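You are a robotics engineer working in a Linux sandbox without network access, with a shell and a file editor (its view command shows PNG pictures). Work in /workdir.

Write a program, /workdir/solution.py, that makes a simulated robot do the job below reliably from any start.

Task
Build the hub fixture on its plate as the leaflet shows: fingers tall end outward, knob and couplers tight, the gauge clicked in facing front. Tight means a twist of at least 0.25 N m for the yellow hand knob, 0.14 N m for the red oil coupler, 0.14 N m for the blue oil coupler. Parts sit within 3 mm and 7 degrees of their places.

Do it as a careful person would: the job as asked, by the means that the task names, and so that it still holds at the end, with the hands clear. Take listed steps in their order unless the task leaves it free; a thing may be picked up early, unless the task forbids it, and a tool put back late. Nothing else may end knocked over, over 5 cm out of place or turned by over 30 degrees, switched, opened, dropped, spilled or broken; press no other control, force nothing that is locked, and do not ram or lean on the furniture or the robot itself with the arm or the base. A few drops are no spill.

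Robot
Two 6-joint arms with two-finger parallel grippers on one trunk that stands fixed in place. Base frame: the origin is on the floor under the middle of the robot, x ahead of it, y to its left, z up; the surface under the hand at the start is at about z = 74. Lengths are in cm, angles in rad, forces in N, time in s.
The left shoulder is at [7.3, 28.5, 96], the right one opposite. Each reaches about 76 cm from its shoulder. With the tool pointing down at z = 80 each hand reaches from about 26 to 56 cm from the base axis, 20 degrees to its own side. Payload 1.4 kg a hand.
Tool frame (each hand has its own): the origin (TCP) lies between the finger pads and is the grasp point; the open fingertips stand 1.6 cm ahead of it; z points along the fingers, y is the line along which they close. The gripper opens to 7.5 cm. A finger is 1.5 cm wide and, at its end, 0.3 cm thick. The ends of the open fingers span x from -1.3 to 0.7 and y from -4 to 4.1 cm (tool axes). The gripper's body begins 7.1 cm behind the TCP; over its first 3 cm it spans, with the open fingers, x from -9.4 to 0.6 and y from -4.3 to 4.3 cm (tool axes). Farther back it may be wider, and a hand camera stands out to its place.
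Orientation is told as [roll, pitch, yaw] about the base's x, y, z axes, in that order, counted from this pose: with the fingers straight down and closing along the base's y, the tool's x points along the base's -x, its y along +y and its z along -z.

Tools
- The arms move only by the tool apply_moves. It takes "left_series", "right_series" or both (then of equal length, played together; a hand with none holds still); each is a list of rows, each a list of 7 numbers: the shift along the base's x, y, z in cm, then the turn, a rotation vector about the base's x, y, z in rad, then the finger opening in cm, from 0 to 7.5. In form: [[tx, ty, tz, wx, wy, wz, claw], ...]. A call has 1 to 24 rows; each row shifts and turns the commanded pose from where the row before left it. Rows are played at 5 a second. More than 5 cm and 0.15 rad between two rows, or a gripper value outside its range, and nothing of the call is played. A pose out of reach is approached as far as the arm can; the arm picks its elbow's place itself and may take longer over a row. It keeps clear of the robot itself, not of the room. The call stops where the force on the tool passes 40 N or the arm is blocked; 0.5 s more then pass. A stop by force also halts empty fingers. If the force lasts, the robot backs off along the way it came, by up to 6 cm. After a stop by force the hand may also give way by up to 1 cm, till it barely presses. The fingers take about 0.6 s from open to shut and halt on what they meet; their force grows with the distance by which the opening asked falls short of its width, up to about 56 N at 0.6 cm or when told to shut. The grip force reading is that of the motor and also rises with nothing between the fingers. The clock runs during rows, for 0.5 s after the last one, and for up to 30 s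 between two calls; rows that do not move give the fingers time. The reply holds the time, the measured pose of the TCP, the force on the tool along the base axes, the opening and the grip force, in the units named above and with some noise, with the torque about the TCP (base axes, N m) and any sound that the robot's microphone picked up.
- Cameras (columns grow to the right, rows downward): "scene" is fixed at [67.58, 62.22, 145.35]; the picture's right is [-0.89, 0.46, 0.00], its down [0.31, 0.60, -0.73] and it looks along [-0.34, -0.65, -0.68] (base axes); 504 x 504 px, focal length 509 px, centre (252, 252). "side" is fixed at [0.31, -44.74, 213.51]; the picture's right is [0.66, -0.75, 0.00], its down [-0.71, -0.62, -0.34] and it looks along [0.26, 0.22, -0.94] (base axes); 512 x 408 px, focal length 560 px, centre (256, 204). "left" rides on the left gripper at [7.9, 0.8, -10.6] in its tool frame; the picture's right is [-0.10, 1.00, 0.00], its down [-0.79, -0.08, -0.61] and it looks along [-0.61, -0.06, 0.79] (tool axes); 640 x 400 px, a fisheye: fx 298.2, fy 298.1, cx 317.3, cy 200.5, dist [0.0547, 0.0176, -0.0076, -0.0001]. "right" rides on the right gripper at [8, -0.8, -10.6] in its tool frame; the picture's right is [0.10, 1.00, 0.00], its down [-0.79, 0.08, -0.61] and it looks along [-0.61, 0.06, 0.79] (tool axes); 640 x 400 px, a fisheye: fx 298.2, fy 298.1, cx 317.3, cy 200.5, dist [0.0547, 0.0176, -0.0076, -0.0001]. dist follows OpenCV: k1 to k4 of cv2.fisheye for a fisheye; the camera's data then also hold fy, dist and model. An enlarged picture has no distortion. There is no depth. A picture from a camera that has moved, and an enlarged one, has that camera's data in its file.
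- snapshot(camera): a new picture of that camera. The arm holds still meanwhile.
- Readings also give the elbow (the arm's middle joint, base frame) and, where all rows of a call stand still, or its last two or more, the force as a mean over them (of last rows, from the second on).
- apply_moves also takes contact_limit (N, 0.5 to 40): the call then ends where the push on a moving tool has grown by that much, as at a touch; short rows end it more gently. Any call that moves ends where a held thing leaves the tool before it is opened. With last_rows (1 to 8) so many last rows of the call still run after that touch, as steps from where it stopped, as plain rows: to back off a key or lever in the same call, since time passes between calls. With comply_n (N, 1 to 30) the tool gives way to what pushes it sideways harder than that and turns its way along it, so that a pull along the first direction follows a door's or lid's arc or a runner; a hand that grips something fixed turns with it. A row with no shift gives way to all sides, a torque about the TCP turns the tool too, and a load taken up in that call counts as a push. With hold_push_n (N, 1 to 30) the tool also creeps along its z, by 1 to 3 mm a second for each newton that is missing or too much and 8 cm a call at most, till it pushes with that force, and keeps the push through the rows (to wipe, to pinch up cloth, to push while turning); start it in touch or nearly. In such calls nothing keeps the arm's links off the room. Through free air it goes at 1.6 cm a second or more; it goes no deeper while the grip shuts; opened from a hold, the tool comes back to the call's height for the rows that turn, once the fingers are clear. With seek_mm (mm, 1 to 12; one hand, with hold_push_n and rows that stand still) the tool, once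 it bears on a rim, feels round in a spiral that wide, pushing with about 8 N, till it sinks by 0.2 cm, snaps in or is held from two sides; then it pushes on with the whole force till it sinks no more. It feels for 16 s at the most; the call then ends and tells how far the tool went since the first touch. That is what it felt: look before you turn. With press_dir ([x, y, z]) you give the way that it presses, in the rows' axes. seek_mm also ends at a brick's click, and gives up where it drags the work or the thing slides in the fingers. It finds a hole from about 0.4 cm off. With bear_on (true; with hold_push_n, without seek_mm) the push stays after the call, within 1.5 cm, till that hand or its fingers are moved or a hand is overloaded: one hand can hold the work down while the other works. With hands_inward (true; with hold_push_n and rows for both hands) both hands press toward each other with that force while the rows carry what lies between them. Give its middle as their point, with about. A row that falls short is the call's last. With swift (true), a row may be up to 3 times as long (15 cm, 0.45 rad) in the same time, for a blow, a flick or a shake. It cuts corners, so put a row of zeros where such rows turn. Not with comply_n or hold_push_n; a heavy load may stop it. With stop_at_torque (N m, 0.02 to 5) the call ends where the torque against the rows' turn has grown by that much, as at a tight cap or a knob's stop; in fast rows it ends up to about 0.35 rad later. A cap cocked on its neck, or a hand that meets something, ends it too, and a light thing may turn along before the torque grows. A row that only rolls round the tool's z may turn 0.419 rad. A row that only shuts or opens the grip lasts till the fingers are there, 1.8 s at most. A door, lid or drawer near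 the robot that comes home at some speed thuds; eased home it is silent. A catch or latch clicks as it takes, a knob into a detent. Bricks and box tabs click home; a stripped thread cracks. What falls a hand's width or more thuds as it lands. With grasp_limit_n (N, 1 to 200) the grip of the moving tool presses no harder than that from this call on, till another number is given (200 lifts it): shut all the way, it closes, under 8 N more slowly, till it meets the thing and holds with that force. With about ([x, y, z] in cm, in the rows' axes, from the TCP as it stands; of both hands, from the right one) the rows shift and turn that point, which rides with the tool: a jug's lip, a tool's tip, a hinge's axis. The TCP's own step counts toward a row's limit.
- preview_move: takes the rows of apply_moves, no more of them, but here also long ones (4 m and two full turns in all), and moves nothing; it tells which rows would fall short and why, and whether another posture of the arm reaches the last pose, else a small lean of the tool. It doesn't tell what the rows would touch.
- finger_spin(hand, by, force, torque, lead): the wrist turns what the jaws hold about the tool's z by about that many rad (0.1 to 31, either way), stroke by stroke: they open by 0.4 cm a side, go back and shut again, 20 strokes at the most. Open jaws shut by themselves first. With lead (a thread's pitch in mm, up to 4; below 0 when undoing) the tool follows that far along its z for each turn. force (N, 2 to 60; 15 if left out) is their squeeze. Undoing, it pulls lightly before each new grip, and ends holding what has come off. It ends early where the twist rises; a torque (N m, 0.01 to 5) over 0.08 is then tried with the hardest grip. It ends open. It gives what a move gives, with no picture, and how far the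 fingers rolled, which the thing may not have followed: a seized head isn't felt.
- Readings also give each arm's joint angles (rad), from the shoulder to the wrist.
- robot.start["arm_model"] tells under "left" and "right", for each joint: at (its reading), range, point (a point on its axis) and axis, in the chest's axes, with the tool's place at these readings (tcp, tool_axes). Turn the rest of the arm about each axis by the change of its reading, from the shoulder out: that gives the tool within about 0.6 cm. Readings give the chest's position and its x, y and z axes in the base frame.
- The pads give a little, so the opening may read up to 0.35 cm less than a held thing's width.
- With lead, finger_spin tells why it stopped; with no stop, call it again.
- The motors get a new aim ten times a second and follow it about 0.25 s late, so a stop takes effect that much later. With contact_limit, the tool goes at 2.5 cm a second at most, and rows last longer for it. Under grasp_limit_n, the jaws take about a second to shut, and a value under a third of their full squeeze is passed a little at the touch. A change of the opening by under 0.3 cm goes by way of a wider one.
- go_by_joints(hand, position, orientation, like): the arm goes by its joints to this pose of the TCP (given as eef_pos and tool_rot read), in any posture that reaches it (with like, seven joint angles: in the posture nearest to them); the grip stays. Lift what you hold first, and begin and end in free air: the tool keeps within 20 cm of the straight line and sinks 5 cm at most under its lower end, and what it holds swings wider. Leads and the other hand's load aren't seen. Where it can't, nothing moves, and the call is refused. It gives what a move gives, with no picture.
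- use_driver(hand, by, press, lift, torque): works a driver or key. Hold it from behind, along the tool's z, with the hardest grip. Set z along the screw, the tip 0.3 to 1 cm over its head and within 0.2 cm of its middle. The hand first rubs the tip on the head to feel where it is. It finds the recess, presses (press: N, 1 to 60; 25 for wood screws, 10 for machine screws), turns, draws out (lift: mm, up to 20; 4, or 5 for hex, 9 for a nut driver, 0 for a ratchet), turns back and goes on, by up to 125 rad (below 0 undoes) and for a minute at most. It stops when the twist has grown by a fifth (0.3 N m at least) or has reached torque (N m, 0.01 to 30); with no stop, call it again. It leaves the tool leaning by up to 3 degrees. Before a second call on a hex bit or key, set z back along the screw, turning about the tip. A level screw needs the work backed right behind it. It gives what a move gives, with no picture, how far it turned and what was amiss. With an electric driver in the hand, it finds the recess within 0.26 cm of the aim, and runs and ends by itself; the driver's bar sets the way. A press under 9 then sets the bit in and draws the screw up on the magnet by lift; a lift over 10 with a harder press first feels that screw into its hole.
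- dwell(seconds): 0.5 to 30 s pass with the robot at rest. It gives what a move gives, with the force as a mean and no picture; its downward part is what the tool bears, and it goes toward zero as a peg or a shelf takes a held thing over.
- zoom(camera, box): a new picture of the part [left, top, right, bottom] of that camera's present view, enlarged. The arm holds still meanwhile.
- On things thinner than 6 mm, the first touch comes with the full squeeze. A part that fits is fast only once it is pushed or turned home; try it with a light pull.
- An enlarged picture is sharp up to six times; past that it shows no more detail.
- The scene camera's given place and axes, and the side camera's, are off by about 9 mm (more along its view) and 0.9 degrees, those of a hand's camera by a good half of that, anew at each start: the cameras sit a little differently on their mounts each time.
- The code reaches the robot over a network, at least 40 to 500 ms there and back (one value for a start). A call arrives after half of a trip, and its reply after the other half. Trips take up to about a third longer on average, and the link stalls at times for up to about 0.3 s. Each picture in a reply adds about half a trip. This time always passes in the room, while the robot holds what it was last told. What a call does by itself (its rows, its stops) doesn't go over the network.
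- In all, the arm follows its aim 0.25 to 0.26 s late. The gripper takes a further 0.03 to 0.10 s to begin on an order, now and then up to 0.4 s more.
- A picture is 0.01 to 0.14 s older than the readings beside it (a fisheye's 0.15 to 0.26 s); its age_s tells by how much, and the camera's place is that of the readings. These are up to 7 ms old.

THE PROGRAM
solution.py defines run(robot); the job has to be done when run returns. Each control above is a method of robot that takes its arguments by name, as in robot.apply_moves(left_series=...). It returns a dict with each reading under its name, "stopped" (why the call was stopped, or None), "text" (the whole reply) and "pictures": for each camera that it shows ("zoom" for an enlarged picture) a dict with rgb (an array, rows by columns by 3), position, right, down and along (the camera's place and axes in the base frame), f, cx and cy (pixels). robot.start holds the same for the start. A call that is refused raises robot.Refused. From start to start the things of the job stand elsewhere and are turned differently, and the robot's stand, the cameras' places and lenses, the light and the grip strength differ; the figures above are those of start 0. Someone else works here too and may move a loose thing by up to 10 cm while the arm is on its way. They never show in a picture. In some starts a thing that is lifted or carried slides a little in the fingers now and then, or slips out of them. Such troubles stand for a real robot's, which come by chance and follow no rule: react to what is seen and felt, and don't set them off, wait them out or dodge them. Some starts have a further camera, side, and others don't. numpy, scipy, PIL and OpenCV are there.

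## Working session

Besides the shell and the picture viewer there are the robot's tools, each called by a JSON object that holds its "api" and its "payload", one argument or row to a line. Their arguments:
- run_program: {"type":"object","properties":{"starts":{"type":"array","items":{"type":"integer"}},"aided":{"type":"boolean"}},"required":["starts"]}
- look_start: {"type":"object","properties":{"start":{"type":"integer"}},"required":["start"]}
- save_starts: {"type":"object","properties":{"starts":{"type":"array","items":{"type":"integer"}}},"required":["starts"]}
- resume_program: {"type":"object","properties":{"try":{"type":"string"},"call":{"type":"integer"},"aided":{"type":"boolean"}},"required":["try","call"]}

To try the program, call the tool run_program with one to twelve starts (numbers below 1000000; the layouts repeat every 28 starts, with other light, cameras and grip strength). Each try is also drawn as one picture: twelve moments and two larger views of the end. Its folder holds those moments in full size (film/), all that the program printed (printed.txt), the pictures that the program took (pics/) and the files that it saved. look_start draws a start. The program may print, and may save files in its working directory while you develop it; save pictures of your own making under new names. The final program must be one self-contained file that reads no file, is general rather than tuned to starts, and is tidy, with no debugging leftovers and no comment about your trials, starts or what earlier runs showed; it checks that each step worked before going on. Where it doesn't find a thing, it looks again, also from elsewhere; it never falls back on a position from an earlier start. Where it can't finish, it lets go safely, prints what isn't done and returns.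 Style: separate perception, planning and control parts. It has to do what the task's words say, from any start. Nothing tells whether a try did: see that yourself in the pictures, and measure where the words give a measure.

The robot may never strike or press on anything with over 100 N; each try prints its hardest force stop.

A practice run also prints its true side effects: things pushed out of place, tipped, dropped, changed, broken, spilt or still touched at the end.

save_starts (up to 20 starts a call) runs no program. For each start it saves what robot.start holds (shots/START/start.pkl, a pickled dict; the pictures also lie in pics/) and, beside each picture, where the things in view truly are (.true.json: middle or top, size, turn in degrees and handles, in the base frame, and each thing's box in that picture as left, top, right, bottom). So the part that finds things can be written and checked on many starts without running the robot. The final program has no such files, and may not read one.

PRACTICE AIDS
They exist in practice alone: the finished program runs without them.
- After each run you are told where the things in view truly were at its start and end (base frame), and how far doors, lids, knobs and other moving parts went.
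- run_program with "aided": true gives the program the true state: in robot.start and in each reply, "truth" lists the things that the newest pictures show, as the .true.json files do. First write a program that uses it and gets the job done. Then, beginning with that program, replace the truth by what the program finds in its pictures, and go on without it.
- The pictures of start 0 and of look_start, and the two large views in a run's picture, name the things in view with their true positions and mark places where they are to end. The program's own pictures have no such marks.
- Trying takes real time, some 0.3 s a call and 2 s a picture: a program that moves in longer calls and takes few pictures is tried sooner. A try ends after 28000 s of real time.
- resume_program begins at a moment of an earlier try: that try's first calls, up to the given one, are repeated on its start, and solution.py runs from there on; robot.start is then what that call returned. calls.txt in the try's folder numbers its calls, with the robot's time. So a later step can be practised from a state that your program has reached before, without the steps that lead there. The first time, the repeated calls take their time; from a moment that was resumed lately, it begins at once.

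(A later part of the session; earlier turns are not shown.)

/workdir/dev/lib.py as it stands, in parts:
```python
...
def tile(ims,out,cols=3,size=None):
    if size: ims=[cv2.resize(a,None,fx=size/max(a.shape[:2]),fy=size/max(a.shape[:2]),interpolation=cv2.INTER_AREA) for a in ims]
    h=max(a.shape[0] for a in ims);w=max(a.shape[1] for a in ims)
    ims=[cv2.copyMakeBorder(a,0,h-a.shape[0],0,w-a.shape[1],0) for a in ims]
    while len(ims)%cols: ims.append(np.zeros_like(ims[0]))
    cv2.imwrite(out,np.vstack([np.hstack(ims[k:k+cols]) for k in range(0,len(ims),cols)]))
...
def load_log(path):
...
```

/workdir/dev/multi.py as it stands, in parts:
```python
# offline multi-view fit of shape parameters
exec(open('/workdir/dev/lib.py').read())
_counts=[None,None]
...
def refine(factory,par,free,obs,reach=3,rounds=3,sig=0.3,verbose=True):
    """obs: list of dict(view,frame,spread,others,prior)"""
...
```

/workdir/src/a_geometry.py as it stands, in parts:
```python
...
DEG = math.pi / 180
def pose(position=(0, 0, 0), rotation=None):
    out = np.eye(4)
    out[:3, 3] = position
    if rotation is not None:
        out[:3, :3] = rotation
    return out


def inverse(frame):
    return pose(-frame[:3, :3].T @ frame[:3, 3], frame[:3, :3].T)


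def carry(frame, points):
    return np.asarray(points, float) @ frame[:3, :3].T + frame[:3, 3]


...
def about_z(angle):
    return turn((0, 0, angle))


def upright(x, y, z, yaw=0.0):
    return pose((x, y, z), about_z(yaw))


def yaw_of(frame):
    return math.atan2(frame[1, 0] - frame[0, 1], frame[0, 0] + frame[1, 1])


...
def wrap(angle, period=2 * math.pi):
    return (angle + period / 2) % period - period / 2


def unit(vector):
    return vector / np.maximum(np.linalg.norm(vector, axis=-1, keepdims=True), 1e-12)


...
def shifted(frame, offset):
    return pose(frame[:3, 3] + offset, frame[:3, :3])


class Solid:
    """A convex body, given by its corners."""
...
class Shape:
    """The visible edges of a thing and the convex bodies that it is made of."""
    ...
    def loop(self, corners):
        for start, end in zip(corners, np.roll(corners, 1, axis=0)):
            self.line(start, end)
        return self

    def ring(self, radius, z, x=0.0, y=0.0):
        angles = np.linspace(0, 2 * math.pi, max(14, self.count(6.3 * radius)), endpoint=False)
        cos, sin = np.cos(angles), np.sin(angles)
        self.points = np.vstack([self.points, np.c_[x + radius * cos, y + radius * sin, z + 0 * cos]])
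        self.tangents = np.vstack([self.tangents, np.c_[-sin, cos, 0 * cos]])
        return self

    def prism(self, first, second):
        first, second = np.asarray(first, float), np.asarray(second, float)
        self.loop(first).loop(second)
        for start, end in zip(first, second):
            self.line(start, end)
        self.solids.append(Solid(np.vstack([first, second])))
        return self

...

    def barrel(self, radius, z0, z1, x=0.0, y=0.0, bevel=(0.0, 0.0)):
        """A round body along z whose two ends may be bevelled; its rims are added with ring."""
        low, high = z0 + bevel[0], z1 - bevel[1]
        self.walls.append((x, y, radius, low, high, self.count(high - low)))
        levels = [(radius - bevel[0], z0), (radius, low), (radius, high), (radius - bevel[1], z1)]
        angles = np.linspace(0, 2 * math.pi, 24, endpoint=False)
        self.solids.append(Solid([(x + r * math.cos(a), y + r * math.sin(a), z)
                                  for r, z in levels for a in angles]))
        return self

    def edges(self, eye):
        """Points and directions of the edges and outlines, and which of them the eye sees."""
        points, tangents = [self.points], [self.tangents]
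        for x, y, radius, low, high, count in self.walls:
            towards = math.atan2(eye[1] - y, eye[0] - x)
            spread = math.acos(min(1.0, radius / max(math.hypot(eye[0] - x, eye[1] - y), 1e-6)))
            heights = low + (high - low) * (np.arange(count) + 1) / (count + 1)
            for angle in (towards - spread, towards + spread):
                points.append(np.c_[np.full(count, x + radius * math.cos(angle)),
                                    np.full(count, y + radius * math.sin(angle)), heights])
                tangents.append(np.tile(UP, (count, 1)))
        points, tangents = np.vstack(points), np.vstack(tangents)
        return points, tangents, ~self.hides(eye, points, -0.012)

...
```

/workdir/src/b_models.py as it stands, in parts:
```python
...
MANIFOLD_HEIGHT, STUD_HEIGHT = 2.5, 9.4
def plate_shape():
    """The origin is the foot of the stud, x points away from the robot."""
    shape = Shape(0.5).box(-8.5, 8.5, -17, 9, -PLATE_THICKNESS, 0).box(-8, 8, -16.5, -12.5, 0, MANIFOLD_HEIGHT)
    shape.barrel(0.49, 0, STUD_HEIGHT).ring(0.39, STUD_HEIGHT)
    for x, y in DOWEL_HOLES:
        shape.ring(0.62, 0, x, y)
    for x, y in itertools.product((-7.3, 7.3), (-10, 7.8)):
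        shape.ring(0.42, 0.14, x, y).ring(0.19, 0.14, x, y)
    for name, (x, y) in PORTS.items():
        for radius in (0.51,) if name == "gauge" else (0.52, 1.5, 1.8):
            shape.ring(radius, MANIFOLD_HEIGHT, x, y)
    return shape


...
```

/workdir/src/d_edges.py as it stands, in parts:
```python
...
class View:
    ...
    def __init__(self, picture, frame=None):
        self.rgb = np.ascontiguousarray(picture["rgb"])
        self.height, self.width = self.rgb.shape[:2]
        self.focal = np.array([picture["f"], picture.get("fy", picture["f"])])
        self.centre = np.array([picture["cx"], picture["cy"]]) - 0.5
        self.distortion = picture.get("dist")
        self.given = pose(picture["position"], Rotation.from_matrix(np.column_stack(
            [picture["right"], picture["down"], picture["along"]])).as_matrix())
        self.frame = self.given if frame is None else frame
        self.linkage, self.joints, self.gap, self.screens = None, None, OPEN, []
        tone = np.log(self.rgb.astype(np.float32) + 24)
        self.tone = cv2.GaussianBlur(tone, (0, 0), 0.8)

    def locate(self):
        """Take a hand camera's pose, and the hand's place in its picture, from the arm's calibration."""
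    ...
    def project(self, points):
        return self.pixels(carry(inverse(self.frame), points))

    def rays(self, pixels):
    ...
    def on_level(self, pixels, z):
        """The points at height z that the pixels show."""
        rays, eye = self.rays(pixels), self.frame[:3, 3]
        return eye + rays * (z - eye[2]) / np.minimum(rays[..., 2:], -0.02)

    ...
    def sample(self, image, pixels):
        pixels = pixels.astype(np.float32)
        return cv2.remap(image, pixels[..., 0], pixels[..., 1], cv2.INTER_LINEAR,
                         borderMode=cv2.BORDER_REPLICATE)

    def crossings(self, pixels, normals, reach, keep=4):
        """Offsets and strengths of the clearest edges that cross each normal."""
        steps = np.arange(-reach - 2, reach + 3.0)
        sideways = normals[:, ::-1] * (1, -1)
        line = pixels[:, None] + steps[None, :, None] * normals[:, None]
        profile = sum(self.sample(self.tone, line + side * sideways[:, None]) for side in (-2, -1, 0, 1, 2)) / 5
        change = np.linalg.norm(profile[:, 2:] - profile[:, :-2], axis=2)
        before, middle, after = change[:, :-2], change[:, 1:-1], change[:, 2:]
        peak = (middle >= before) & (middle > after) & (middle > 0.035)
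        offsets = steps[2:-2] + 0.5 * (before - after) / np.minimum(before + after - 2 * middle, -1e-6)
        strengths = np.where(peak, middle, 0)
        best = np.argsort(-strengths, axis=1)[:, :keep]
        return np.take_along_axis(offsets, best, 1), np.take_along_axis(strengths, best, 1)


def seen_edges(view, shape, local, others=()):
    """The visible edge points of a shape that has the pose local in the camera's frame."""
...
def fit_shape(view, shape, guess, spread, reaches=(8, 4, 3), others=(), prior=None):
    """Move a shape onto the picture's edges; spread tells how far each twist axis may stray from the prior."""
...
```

View /workdir/w/a.png

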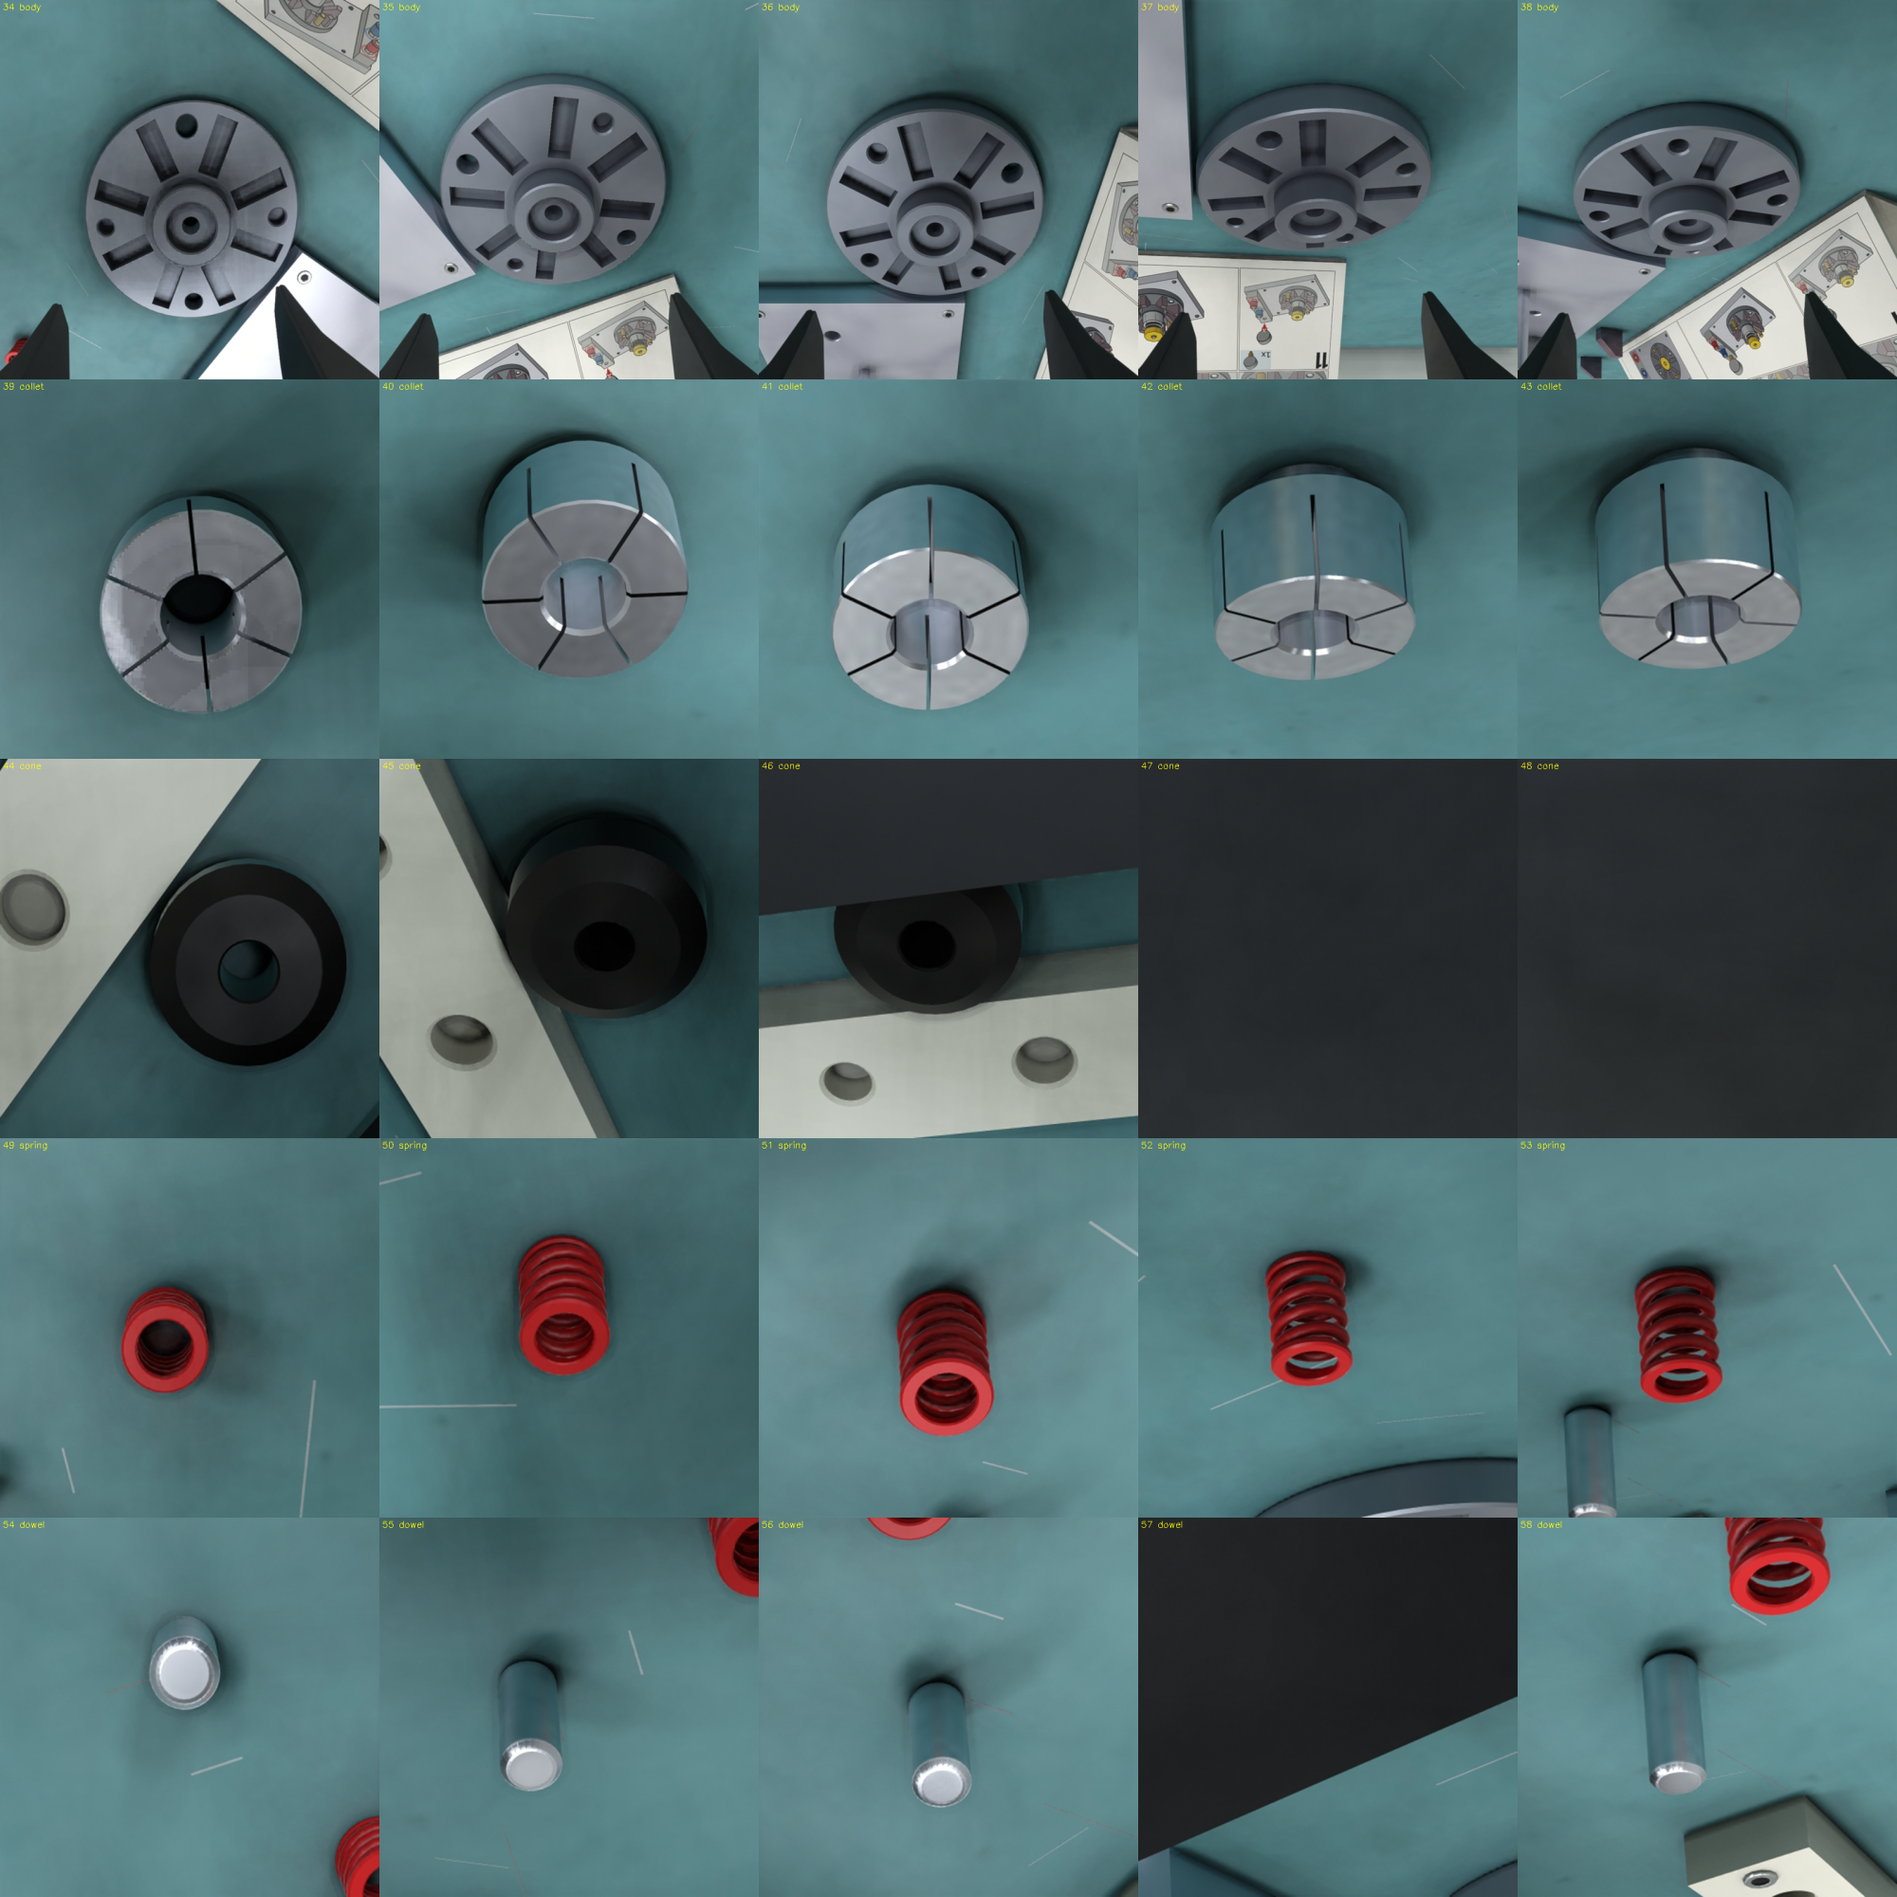

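View /workdir/w/b.png

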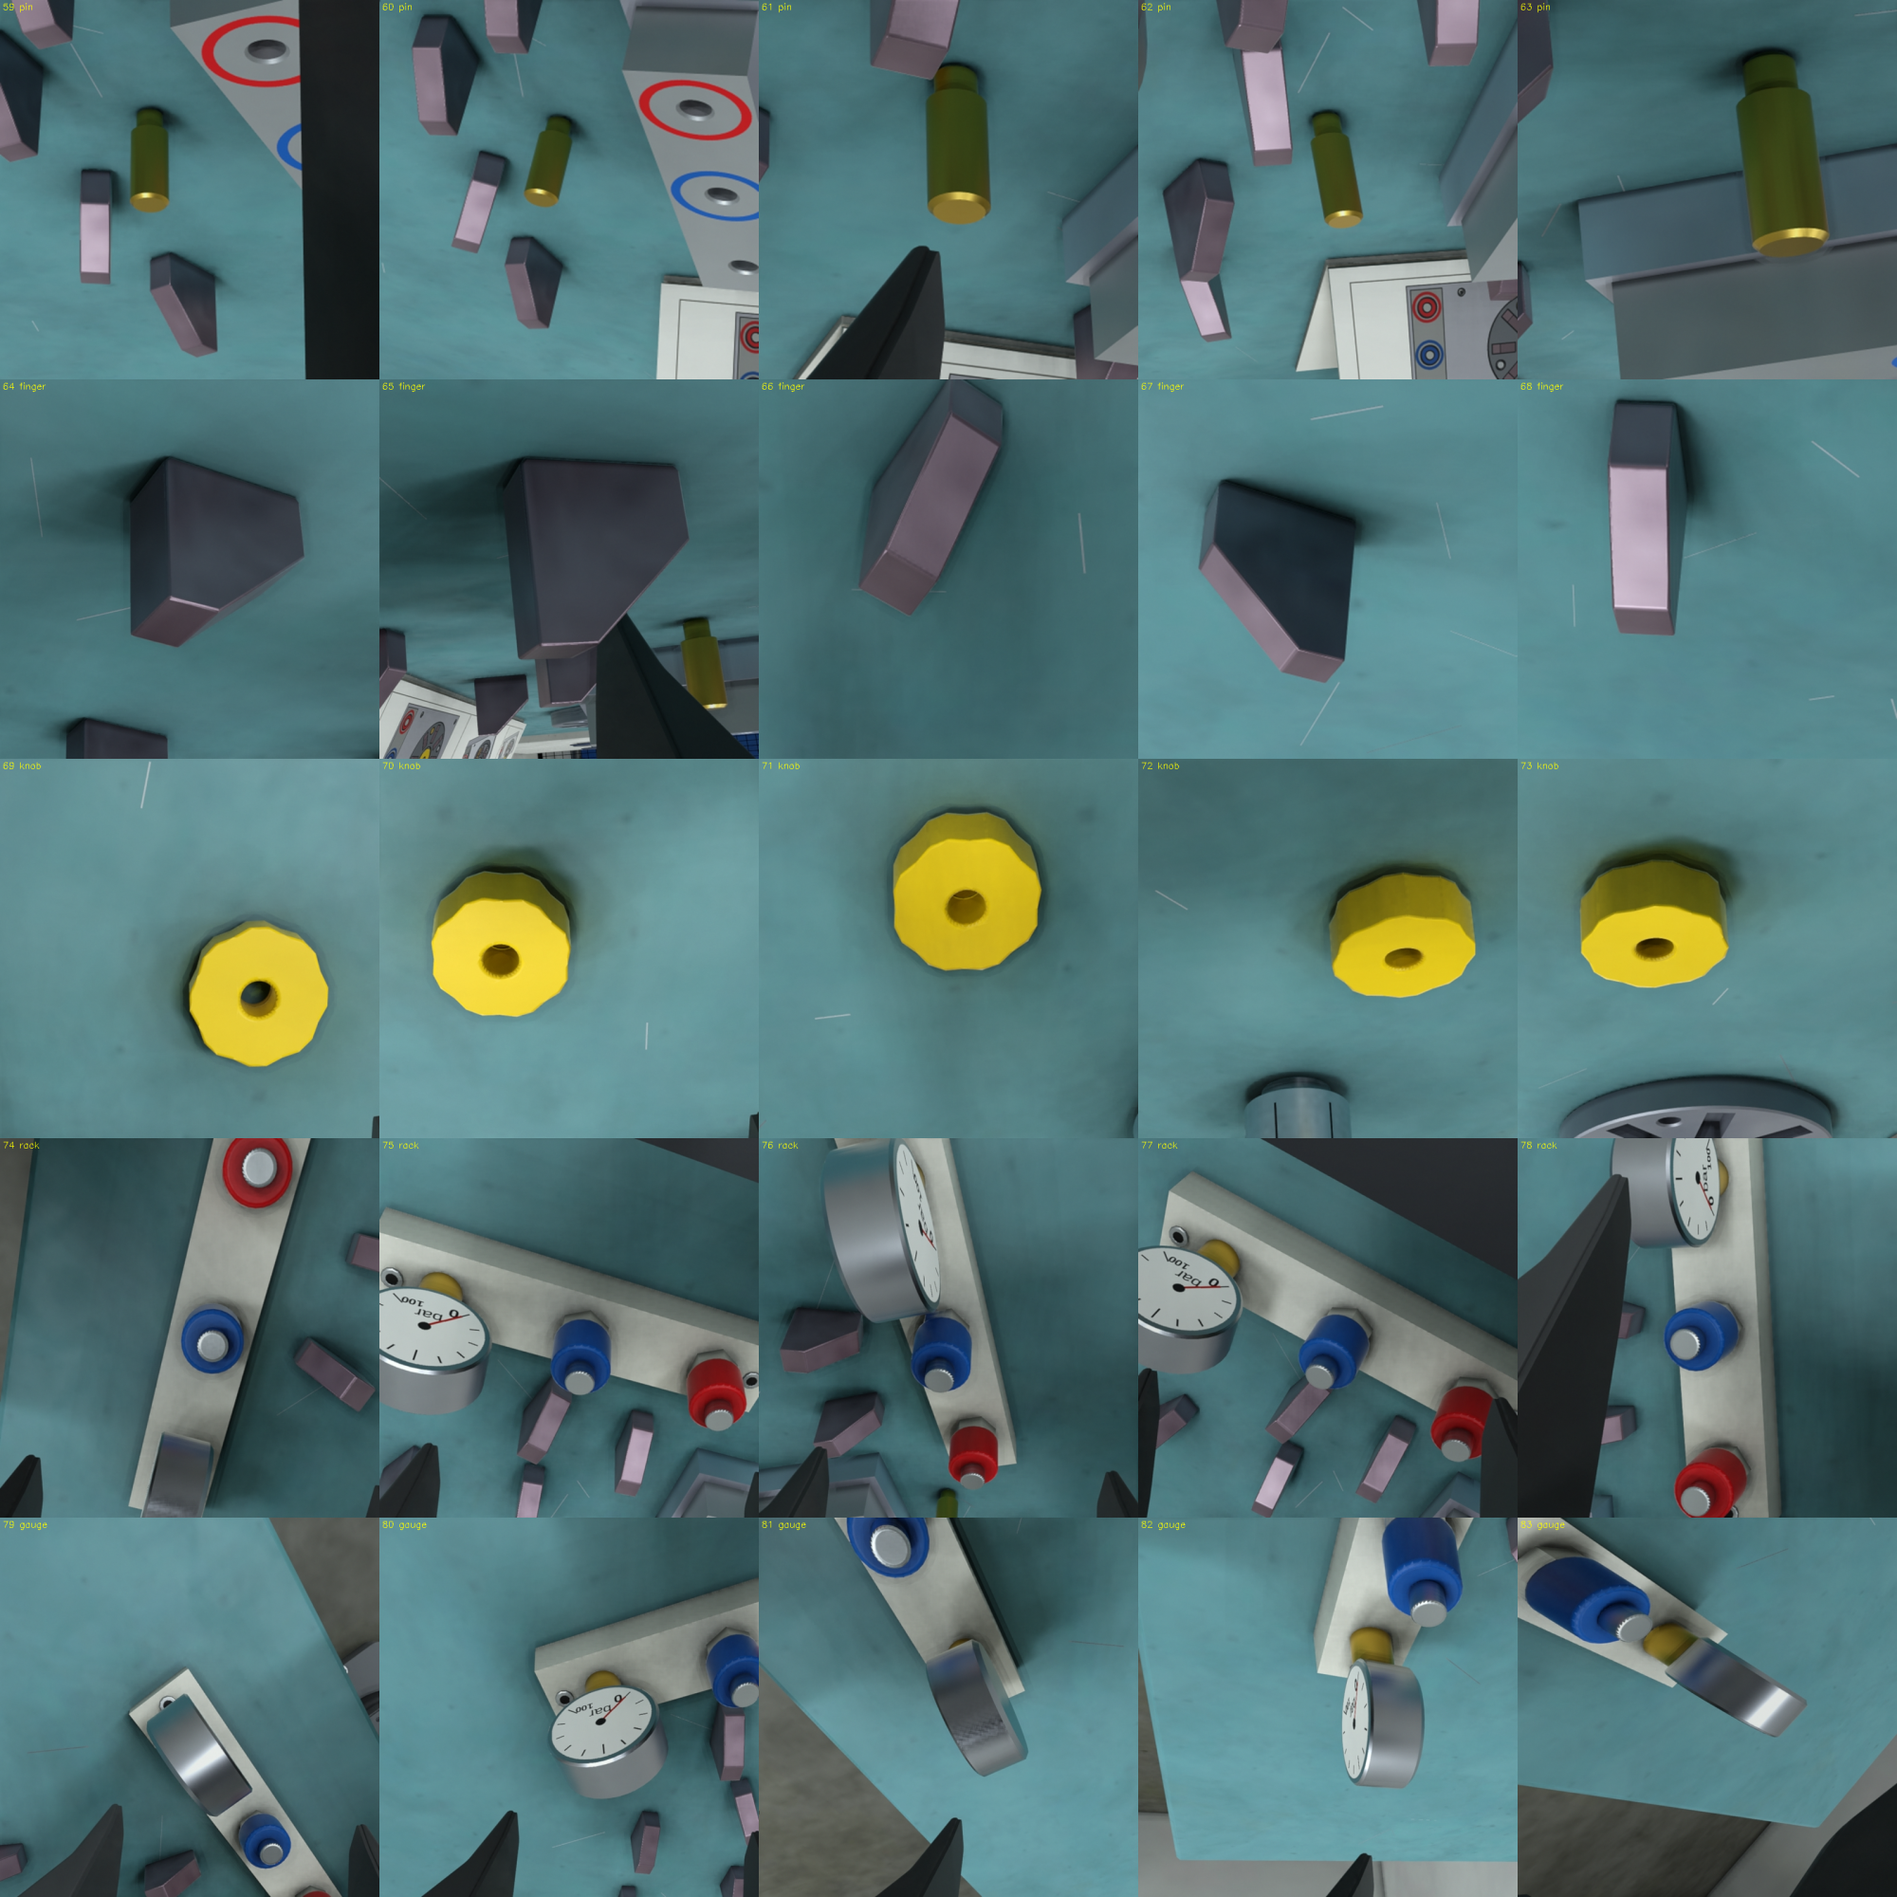

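```bash
cd /workdir; python - <<'E'
s=open('src/a_geometry.py').read()
a=s.index("    def barrel(self");b=s.index("        points, tangents = np.vstack(points), np.vstack(tangents)")
s=s[:a]+'''    def lathe(self, *profile, frame=np.eye(4), rims=True):
        """A convex round body about the z axis of the frame, from (radius, z) pairs going upward."""
        angles = np.linspace(0, 2 * math.pi, 24, endpoint=False)
        self.solids.append(Solid(carry(frame, [(radius * math.cos(angle), radius * math.sin(angle), z)
                                               for radius, z in profile for angle in angles])))
        for (low_radius, low), (high_radius, high) in zip(profile, profile[1:]):
            if high - low > 0.3:
                count = self.count(high - low)
                shares = (np.arange(count) + 1) / (count + 1)
                self.walls.append((frame, low_radius + shares * (high_radius - low_radius),
                                   low + shares * (high - low), (high_radius - low_radius) / (high - low)))
        for radius, z in profile if rims else ():
            self.ring(radius, z, frame)
        return self

    def edges(self, eye):
        """Points and directions of the edges and outlines, and which of them the eye sees."""
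        points, tangents = [self.points], [self.tangents]
        for frame, radii, heights, taper in self.walls:
            x, y, z = carry(inverse(frame), eye)
            touch = (radii[0] + taper * (z - heights[0])) / max(math.hypot(x, y), 1e-6)
            for sign in (1, -1):
                angle = math.atan2(y, x) + sign * math.acos(min(1.0, max(-1.0, touch)))
                cos, sin = math.cos(angle), math.sin(angle)
                inward = 1.0 if abs(touch) < 1 else 0.5
                points.append(carry(frame, np.c_[inward * radii * cos, inward * radii * sin, heights]))
                tangents.append(np.tile(frame[:3, :3] @ unit(np.array([taper * cos, taper * sin, 1])), (len(radii), 1)))
'''+s[b:]
a=s.index("    def ring(self");b=s.index("    def prism(self")
s=s[:a]+'''    def ring(self, radius, z, frame=np.eye(4)):
        angles = np.linspace(0, 2 * math.pi, max(14, self.count(6.3 * radius)), endpoint=False)
        cos, sin = np.cos(angles), np.sin(angles)
        self.points = np.vstack([self.points, carry(frame, np.c_[radius * cos, radius * sin, z + 0 * cos])])
        self.tangents = np.vstack([self.tangents, np.c_[-sin, cos, 0 * cos] @ frame[:3, :3].T])
        return self

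'''+s[b:]
open('src/a_geometry.py','w').write(s)
s=open('src/b_models.py').read()
s=s.replace("shape.barrel(0.49, 0, STUD_HEIGHT).ring(0.39, STUD_HEIGHT)","shape.lathe((0.49, 0), (0.49, STUD_HEIGHT), rims=False).ring(0.39, STUD_HEIGHT)")
s=s.replace("shape.ring(0.62, 0, x, y)","shape.ring(0.62, 0, upright(x, y, 0))").replace("shape.ring(0.42, 0.14, x, y).ring(0.19, 0.14, x, y)","shape.ring(0.42, 0.14, upright(x, y, 0)).ring(0.19, 0.14, upright(x, y, 0))").replace("MANIFOLD_HEIGHT, x, y)","MANIFOLD_HEIGHT, upright(x, y, 0))")
open('src/b_models.py','w').write(s)
E
cat > w/geo.py <<'E'
exec(open('dev/multi.py').read())
d=load_log('runs/014_start0/log.pkl');V=d['V'];tr=d['truth'];P=d['plate']
def truth(n,i=0):
    t=[t for t in tr if n in t['name']][i];return upright(t['centre'][0],t['centre'][1],74,t.get('turn',t.get('yaw',0))*DEG)
def crop(v,items,size=480,pad=1.25):
    sh,fr=items[0];px=v.project(carry(fr,sh.corners));c=(px.min(0)+px.max(0))/2;h=(px.max(0)-px.min(0)).max()/2*pad;s=size/2/h
    M=np.array([[s,0,size/2-s*c[0]],[0,s,size/2-s*c[1]]]);im=cv2.warpAffine(v.rgb[...,::-1],M,(size,size),flags=cv2.INTER_CUBIC)
    im=(255*(im/255.)**0.75).astype(np.uint8)
    for k,(sh,fr) in enumerate(items):
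        _,px,_,_=seen_edges(v,sh,inverse(v.frame)@fr)
        for p in px@M[:,:2].T+M[:,2]: cv2.circle(im,(int(round(p[0]*16)),int(round(p[1]*16))),14,[(0,255,0),(0,0,255),(255,0,255)][k%3],-1,cv2.LINE_AA,4)
    return im
def go(fac,par,free,idx,fr,reaches=(10,6,4,3),yaw=0.001,show=None,first=(60,40,24,12),zs=0.06,xy=.3):
    obs=[]
    for i in idx:
        v=V[i];f=fit_shape(v,fac(par),fr,[xy,xy,.1,.003,.003,yaw],first);obs.append(dict(view=v,frame=f.frame,spread=[.15,.15,zs,.003,.003,yaw],prior=pose((*f.frame[:2,3],fr[2,3]),about_z(yaw_of(f.frame)))))
    for r in reaches: par=refine(fac,par,free,obs,r,2,verbose=r==reaches[-1])
    print('   at',np.array([np.r_[o['frame'][:3,3]-fr[:3,3],wrap(yaw_of(o['frame'])-yaw_of(fr))/DEG] for o in obs]).round(2).tolist())
    return par,[crop(o['view'],[(fac(par),o['frame'])]) for o in obs]
U=lambda x,y:upright(x,y,0)
E
cat > w/t.py <<'E'
exec(open('w/geo.py').read())
print(tr[4])
def body(p):
    s=Shape(0.3).lathe((p['R']-p['c0'],0),(p['R'],p['c0']),(p['R'],p['h']-p['c']),(p['R']-p['c'],p['h'])).lathe((p['b'],p['h']),(p['b'],p['H']-p['bc']),(p['b']-p['bc'],p['H']))
    s.ring(p['ro'],p['H'])
    for k in range(8): s.loop(carry(upright(0,0,p['h'],k*math.pi/4),[(p['r0'],-p['w'],0),(p['r1'],-p['w'],0),(p['r1'],p['w'],0),(p['r0'],p['w'],0)]))
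    for a,r in ((-67.5,'t'),(112.5,'t'),(22.5,'q'),(-157.5,'q')): s.ring(p[r],p['h'],U(p['hr']*math.cos(a*DEG),p['hr']*math.sin(a*DEG)))
    return s
p=dict(R=6.8,c0=.1,c=.15,h=1.8,b=2.2,H=3.2,bc=.1,ro=1.45,r0=2.9,r1=6.15,w=.68,t=.66,q=.58,hr=5.5)
p,ims=go(body,p,[k for k in p if k not in('R','c0')],range(34,39),upright(48.6,5.1,74,-166*DEG),yaw=.02,first=(16,8,6))
def finger(p):
    o=[(-p['l'],0),(p['l'],0),(p['l'],p['H']),(p['l']-p['f'],p['H']),(-p['l'],p['h'])]
    return Shape(0.12).prism([(x,-p['w'],z) for x,z in o],[(x,p['w'],z) for x,z in o])
p=dict(l=1.55,H=3.4,f=.9,h=1.4,w=.6)
p,im2=go(finger,p,list(p),[64,65,66,67,68],upright(49.3,-47.5,74,-27*DEG),yaw=.03,reaches=(16,10,6,4))
tile([ims[0],ims[1],ims[3],im2[0],im2[2],im2[3]],'w/a.png',3)
E
OMP_NUM_THREADS=1 python w/t.py
```

```text
{'name': 'grey fixture body', 'centre': [48.6, 5.1, 75.6], 'size': [13.6, 13.6, 3.2], 'yaw': -166.0, 'tilt': 0, 'foot_top_z': [74.0, 77.2]}
support 0.394 c=0.249(0.008) h=1.743(0.017) b=2.198(0.009) H=3.126(0.021) bc=0.007(0.013) ro=1.443(0.016) r0=2.886(0.013) r1=6.020(0.013) w=0.610(0.005) t=0.551(0.014) q=0.587(0.014) hr=5.355(0.015)
   at [[-0.42, -0.59, 0.01, -1.12], [-0.18, -0.22, -0.02, -1.13], [-0.64, -0.26, -0.07, -1.21], [0.13, -0.1, 0.02, -1.35], [-0.11, 0.07, -0.01, -1.44]]
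support 0.175 l=1.551(0.029) H=3.521(0.037) f=0.957(0.045) h=1.438(0.065) w=0.567(0.033)
   at [[-0.39, 0.17, 0.01, -0.32], [-0.54, 0.27, 0.03, 0.1], [-0.28, 0.08, -0.01, -1.06], [-0.57, -0.15, 0.01, -0.45], [-0.03, -0.01, 0.0, -0.98]]
```

View /workdir/w/a.png

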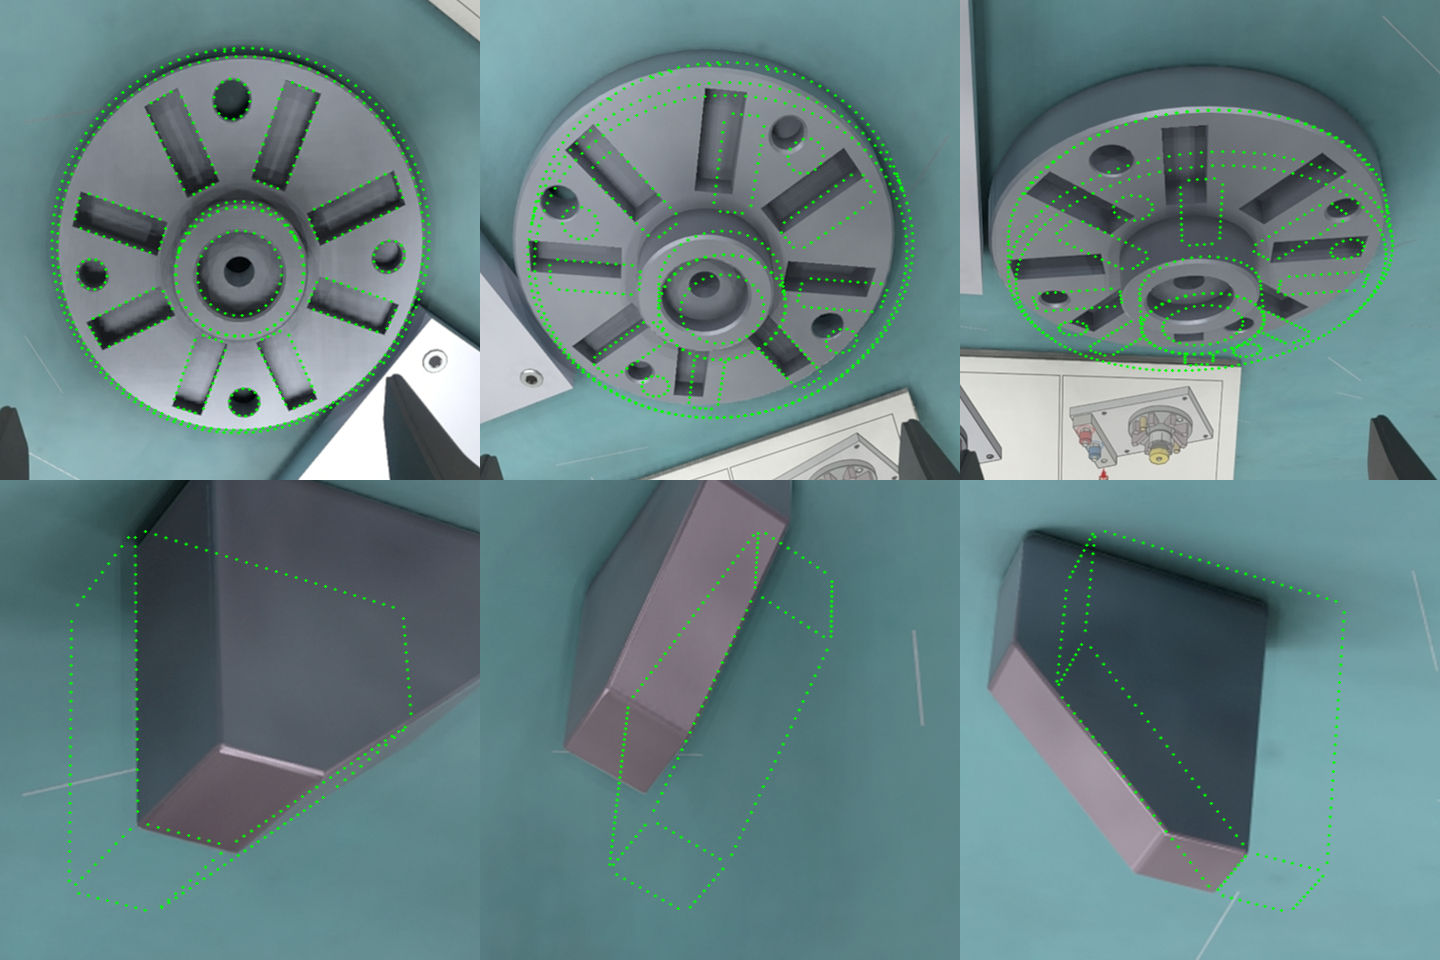

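```bash
cd /workdir; cat >> src/d_edges.py <<'E'
def slide_shape(view, shape, guess, radius, others=(), level=True):
    """Shift a shape, level or across the line of sight, by up to radius to where most edges run along its own."""
    points, pixels, normals, _ = seen_edges(view, shape, inverse(view.frame) @ guess, others)
    if len(points) < 8:
        return guess, 0.0
    keep = np.linspace(0, len(points) - 1, min(len(points), 160)).astype(int)
    middle = carry(guess, points.mean(axis=0))
    distance = np.linalg.norm(middle - view.frame[:3, 3])
    reach = radius * view.focal[0] / distance
    shrink = int(max(1, round(reach / 18)))
    steps = np.arange(-round(reach / shrink), round(reach / shrink) + 1)
    shifts = np.stack(np.meshgrid(steps, steps), axis=-1).reshape(-1, 2)
    shifts = shifts[np.linalg.norm(shifts, axis=1) <= steps[-1] + 0.5]
    grain = view.sample(view.grain(shrink), (pixels[keep] + 0.5) / shrink - 0.5 + shifts[:, None])
    x, y = normals[keep].T
    across = np.sqrt(np.maximum(grain[..., 0] * (x * x - y * y) + grain[..., 1] * 2 * x * y, 0))
    scores = (across / (across + 0.04)).mean(axis=1)
    target = view.project(middle) + shrink * shifts[scores.argmax()]
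    moved = view.on_level(target, middle[2]) if level else view.frame[:3, 3] + distance * view.rays(target)
    return shifted(guess, moved - middle), float(scores.max())


E
python - <<'E'
s=open('/workdir/src/d_edges.py').read()
s=s.replace("""    def crossings(self""","""    def grain(self, shrink):
        \"\"\"Strength and doubled direction of the edges in the picture made smaller by this factor.\"\"\"
        if shrink not in self._grains:
            small = cv2.resize(self.tone, None, fx=1 / shrink, fy=1 / shrink, interpolation=cv2.INTER_AREA)
            small = cv2.GaussianBlur(small, (0, 0), 0.7)
            x, y = (cv2.Sobel(small, cv2.CV_32F, *order, scale=0.125) for order in ((1, 0), (0, 1)))
            self._grains[shrink] = np.dstack([(x * x - y * y).sum(axis=2), (2 * x * y).sum(axis=2)])
        return self._grains[shrink]

    def crossings(self""").replace("""        self.tone = cv2.GaussianBlur(tone, (0, 0), 0.8)
""","""        self.tone = cv2.GaussianBlur(tone, (0, 0), 0.8)
        self._grains = {}
""")
open('/workdir/src/d_edges.py','w').write(s)
s=open('/workdir/dev/lib.py').read()
s=s.replace("v.tag=t","v.tag=t;v._grains={}")
open('/workdir/dev/lib.py','w').write(s)
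s=open('/workdir/w/geo.py').read()
s=s.replace("f=fit_shape(v,fac(par),fr,[xy,xy,.1,.003,.003,yaw],first)","f=fit_shape(v,fac(par),slide_shape(v,fac(par),fr,rad)[0],[xy,xy,.1,.003,.003,yaw],first)").replace("first=(60,40,24,12)","first=(16,12,8),rad=2.0").replace("zs=0.06","zs=0.1")
open('/workdir/w/geo.py','w').write(s)
E
sed -i 's/h=1.8,b=2.2/h=1.6,b=2.2/' w/t.py; OMP_NUM_THREADS=1 python w/t.py
```

```text
{'name': 'grey fixture body', 'centre': [48.6, 5.1, 75.6], 'size': [13.6, 13.6, 3.2], 'yaw': -166.0, 'tilt': 0, 'foot_top_z': [74.0, 77.2]}
support 0.784 c=0.216(0.008) h=1.442(0.013) b=2.357(0.006) H=3.019(0.016) bc=-0.003(0.008) ro=1.486(0.009) r0=2.929(0.010) r1=6.101(0.010) w=0.616(0.004) t=0.529(0.012) q=0.599(0.009) hr=5.396(0.012)
   at [[-0.49, -0.64, 0.02, -1.12], [-0.87, -0.52, -0.07, -1.19], [-0.64, -0.54, -0.12, -1.22], [-1.22, -0.83, -0.13, -1.23], [-0.96, -0.37, -0.23, -1.32]]
support 0.81 l=1.504(0.005) H=3.315(0.011) f=1.039(0.011) h=1.441(0.013) w=0.580(0.003)
   at [[-0.89, -0.84, 0.24, 0.2], [-1.04, -0.94, 0.02, -0.73], [-1.84, -0.59, 0.0, -0.57], [-1.45, -0.18, -0.04, -0.89], [-2.1, -0.39, -0.21, -1.01]]
```

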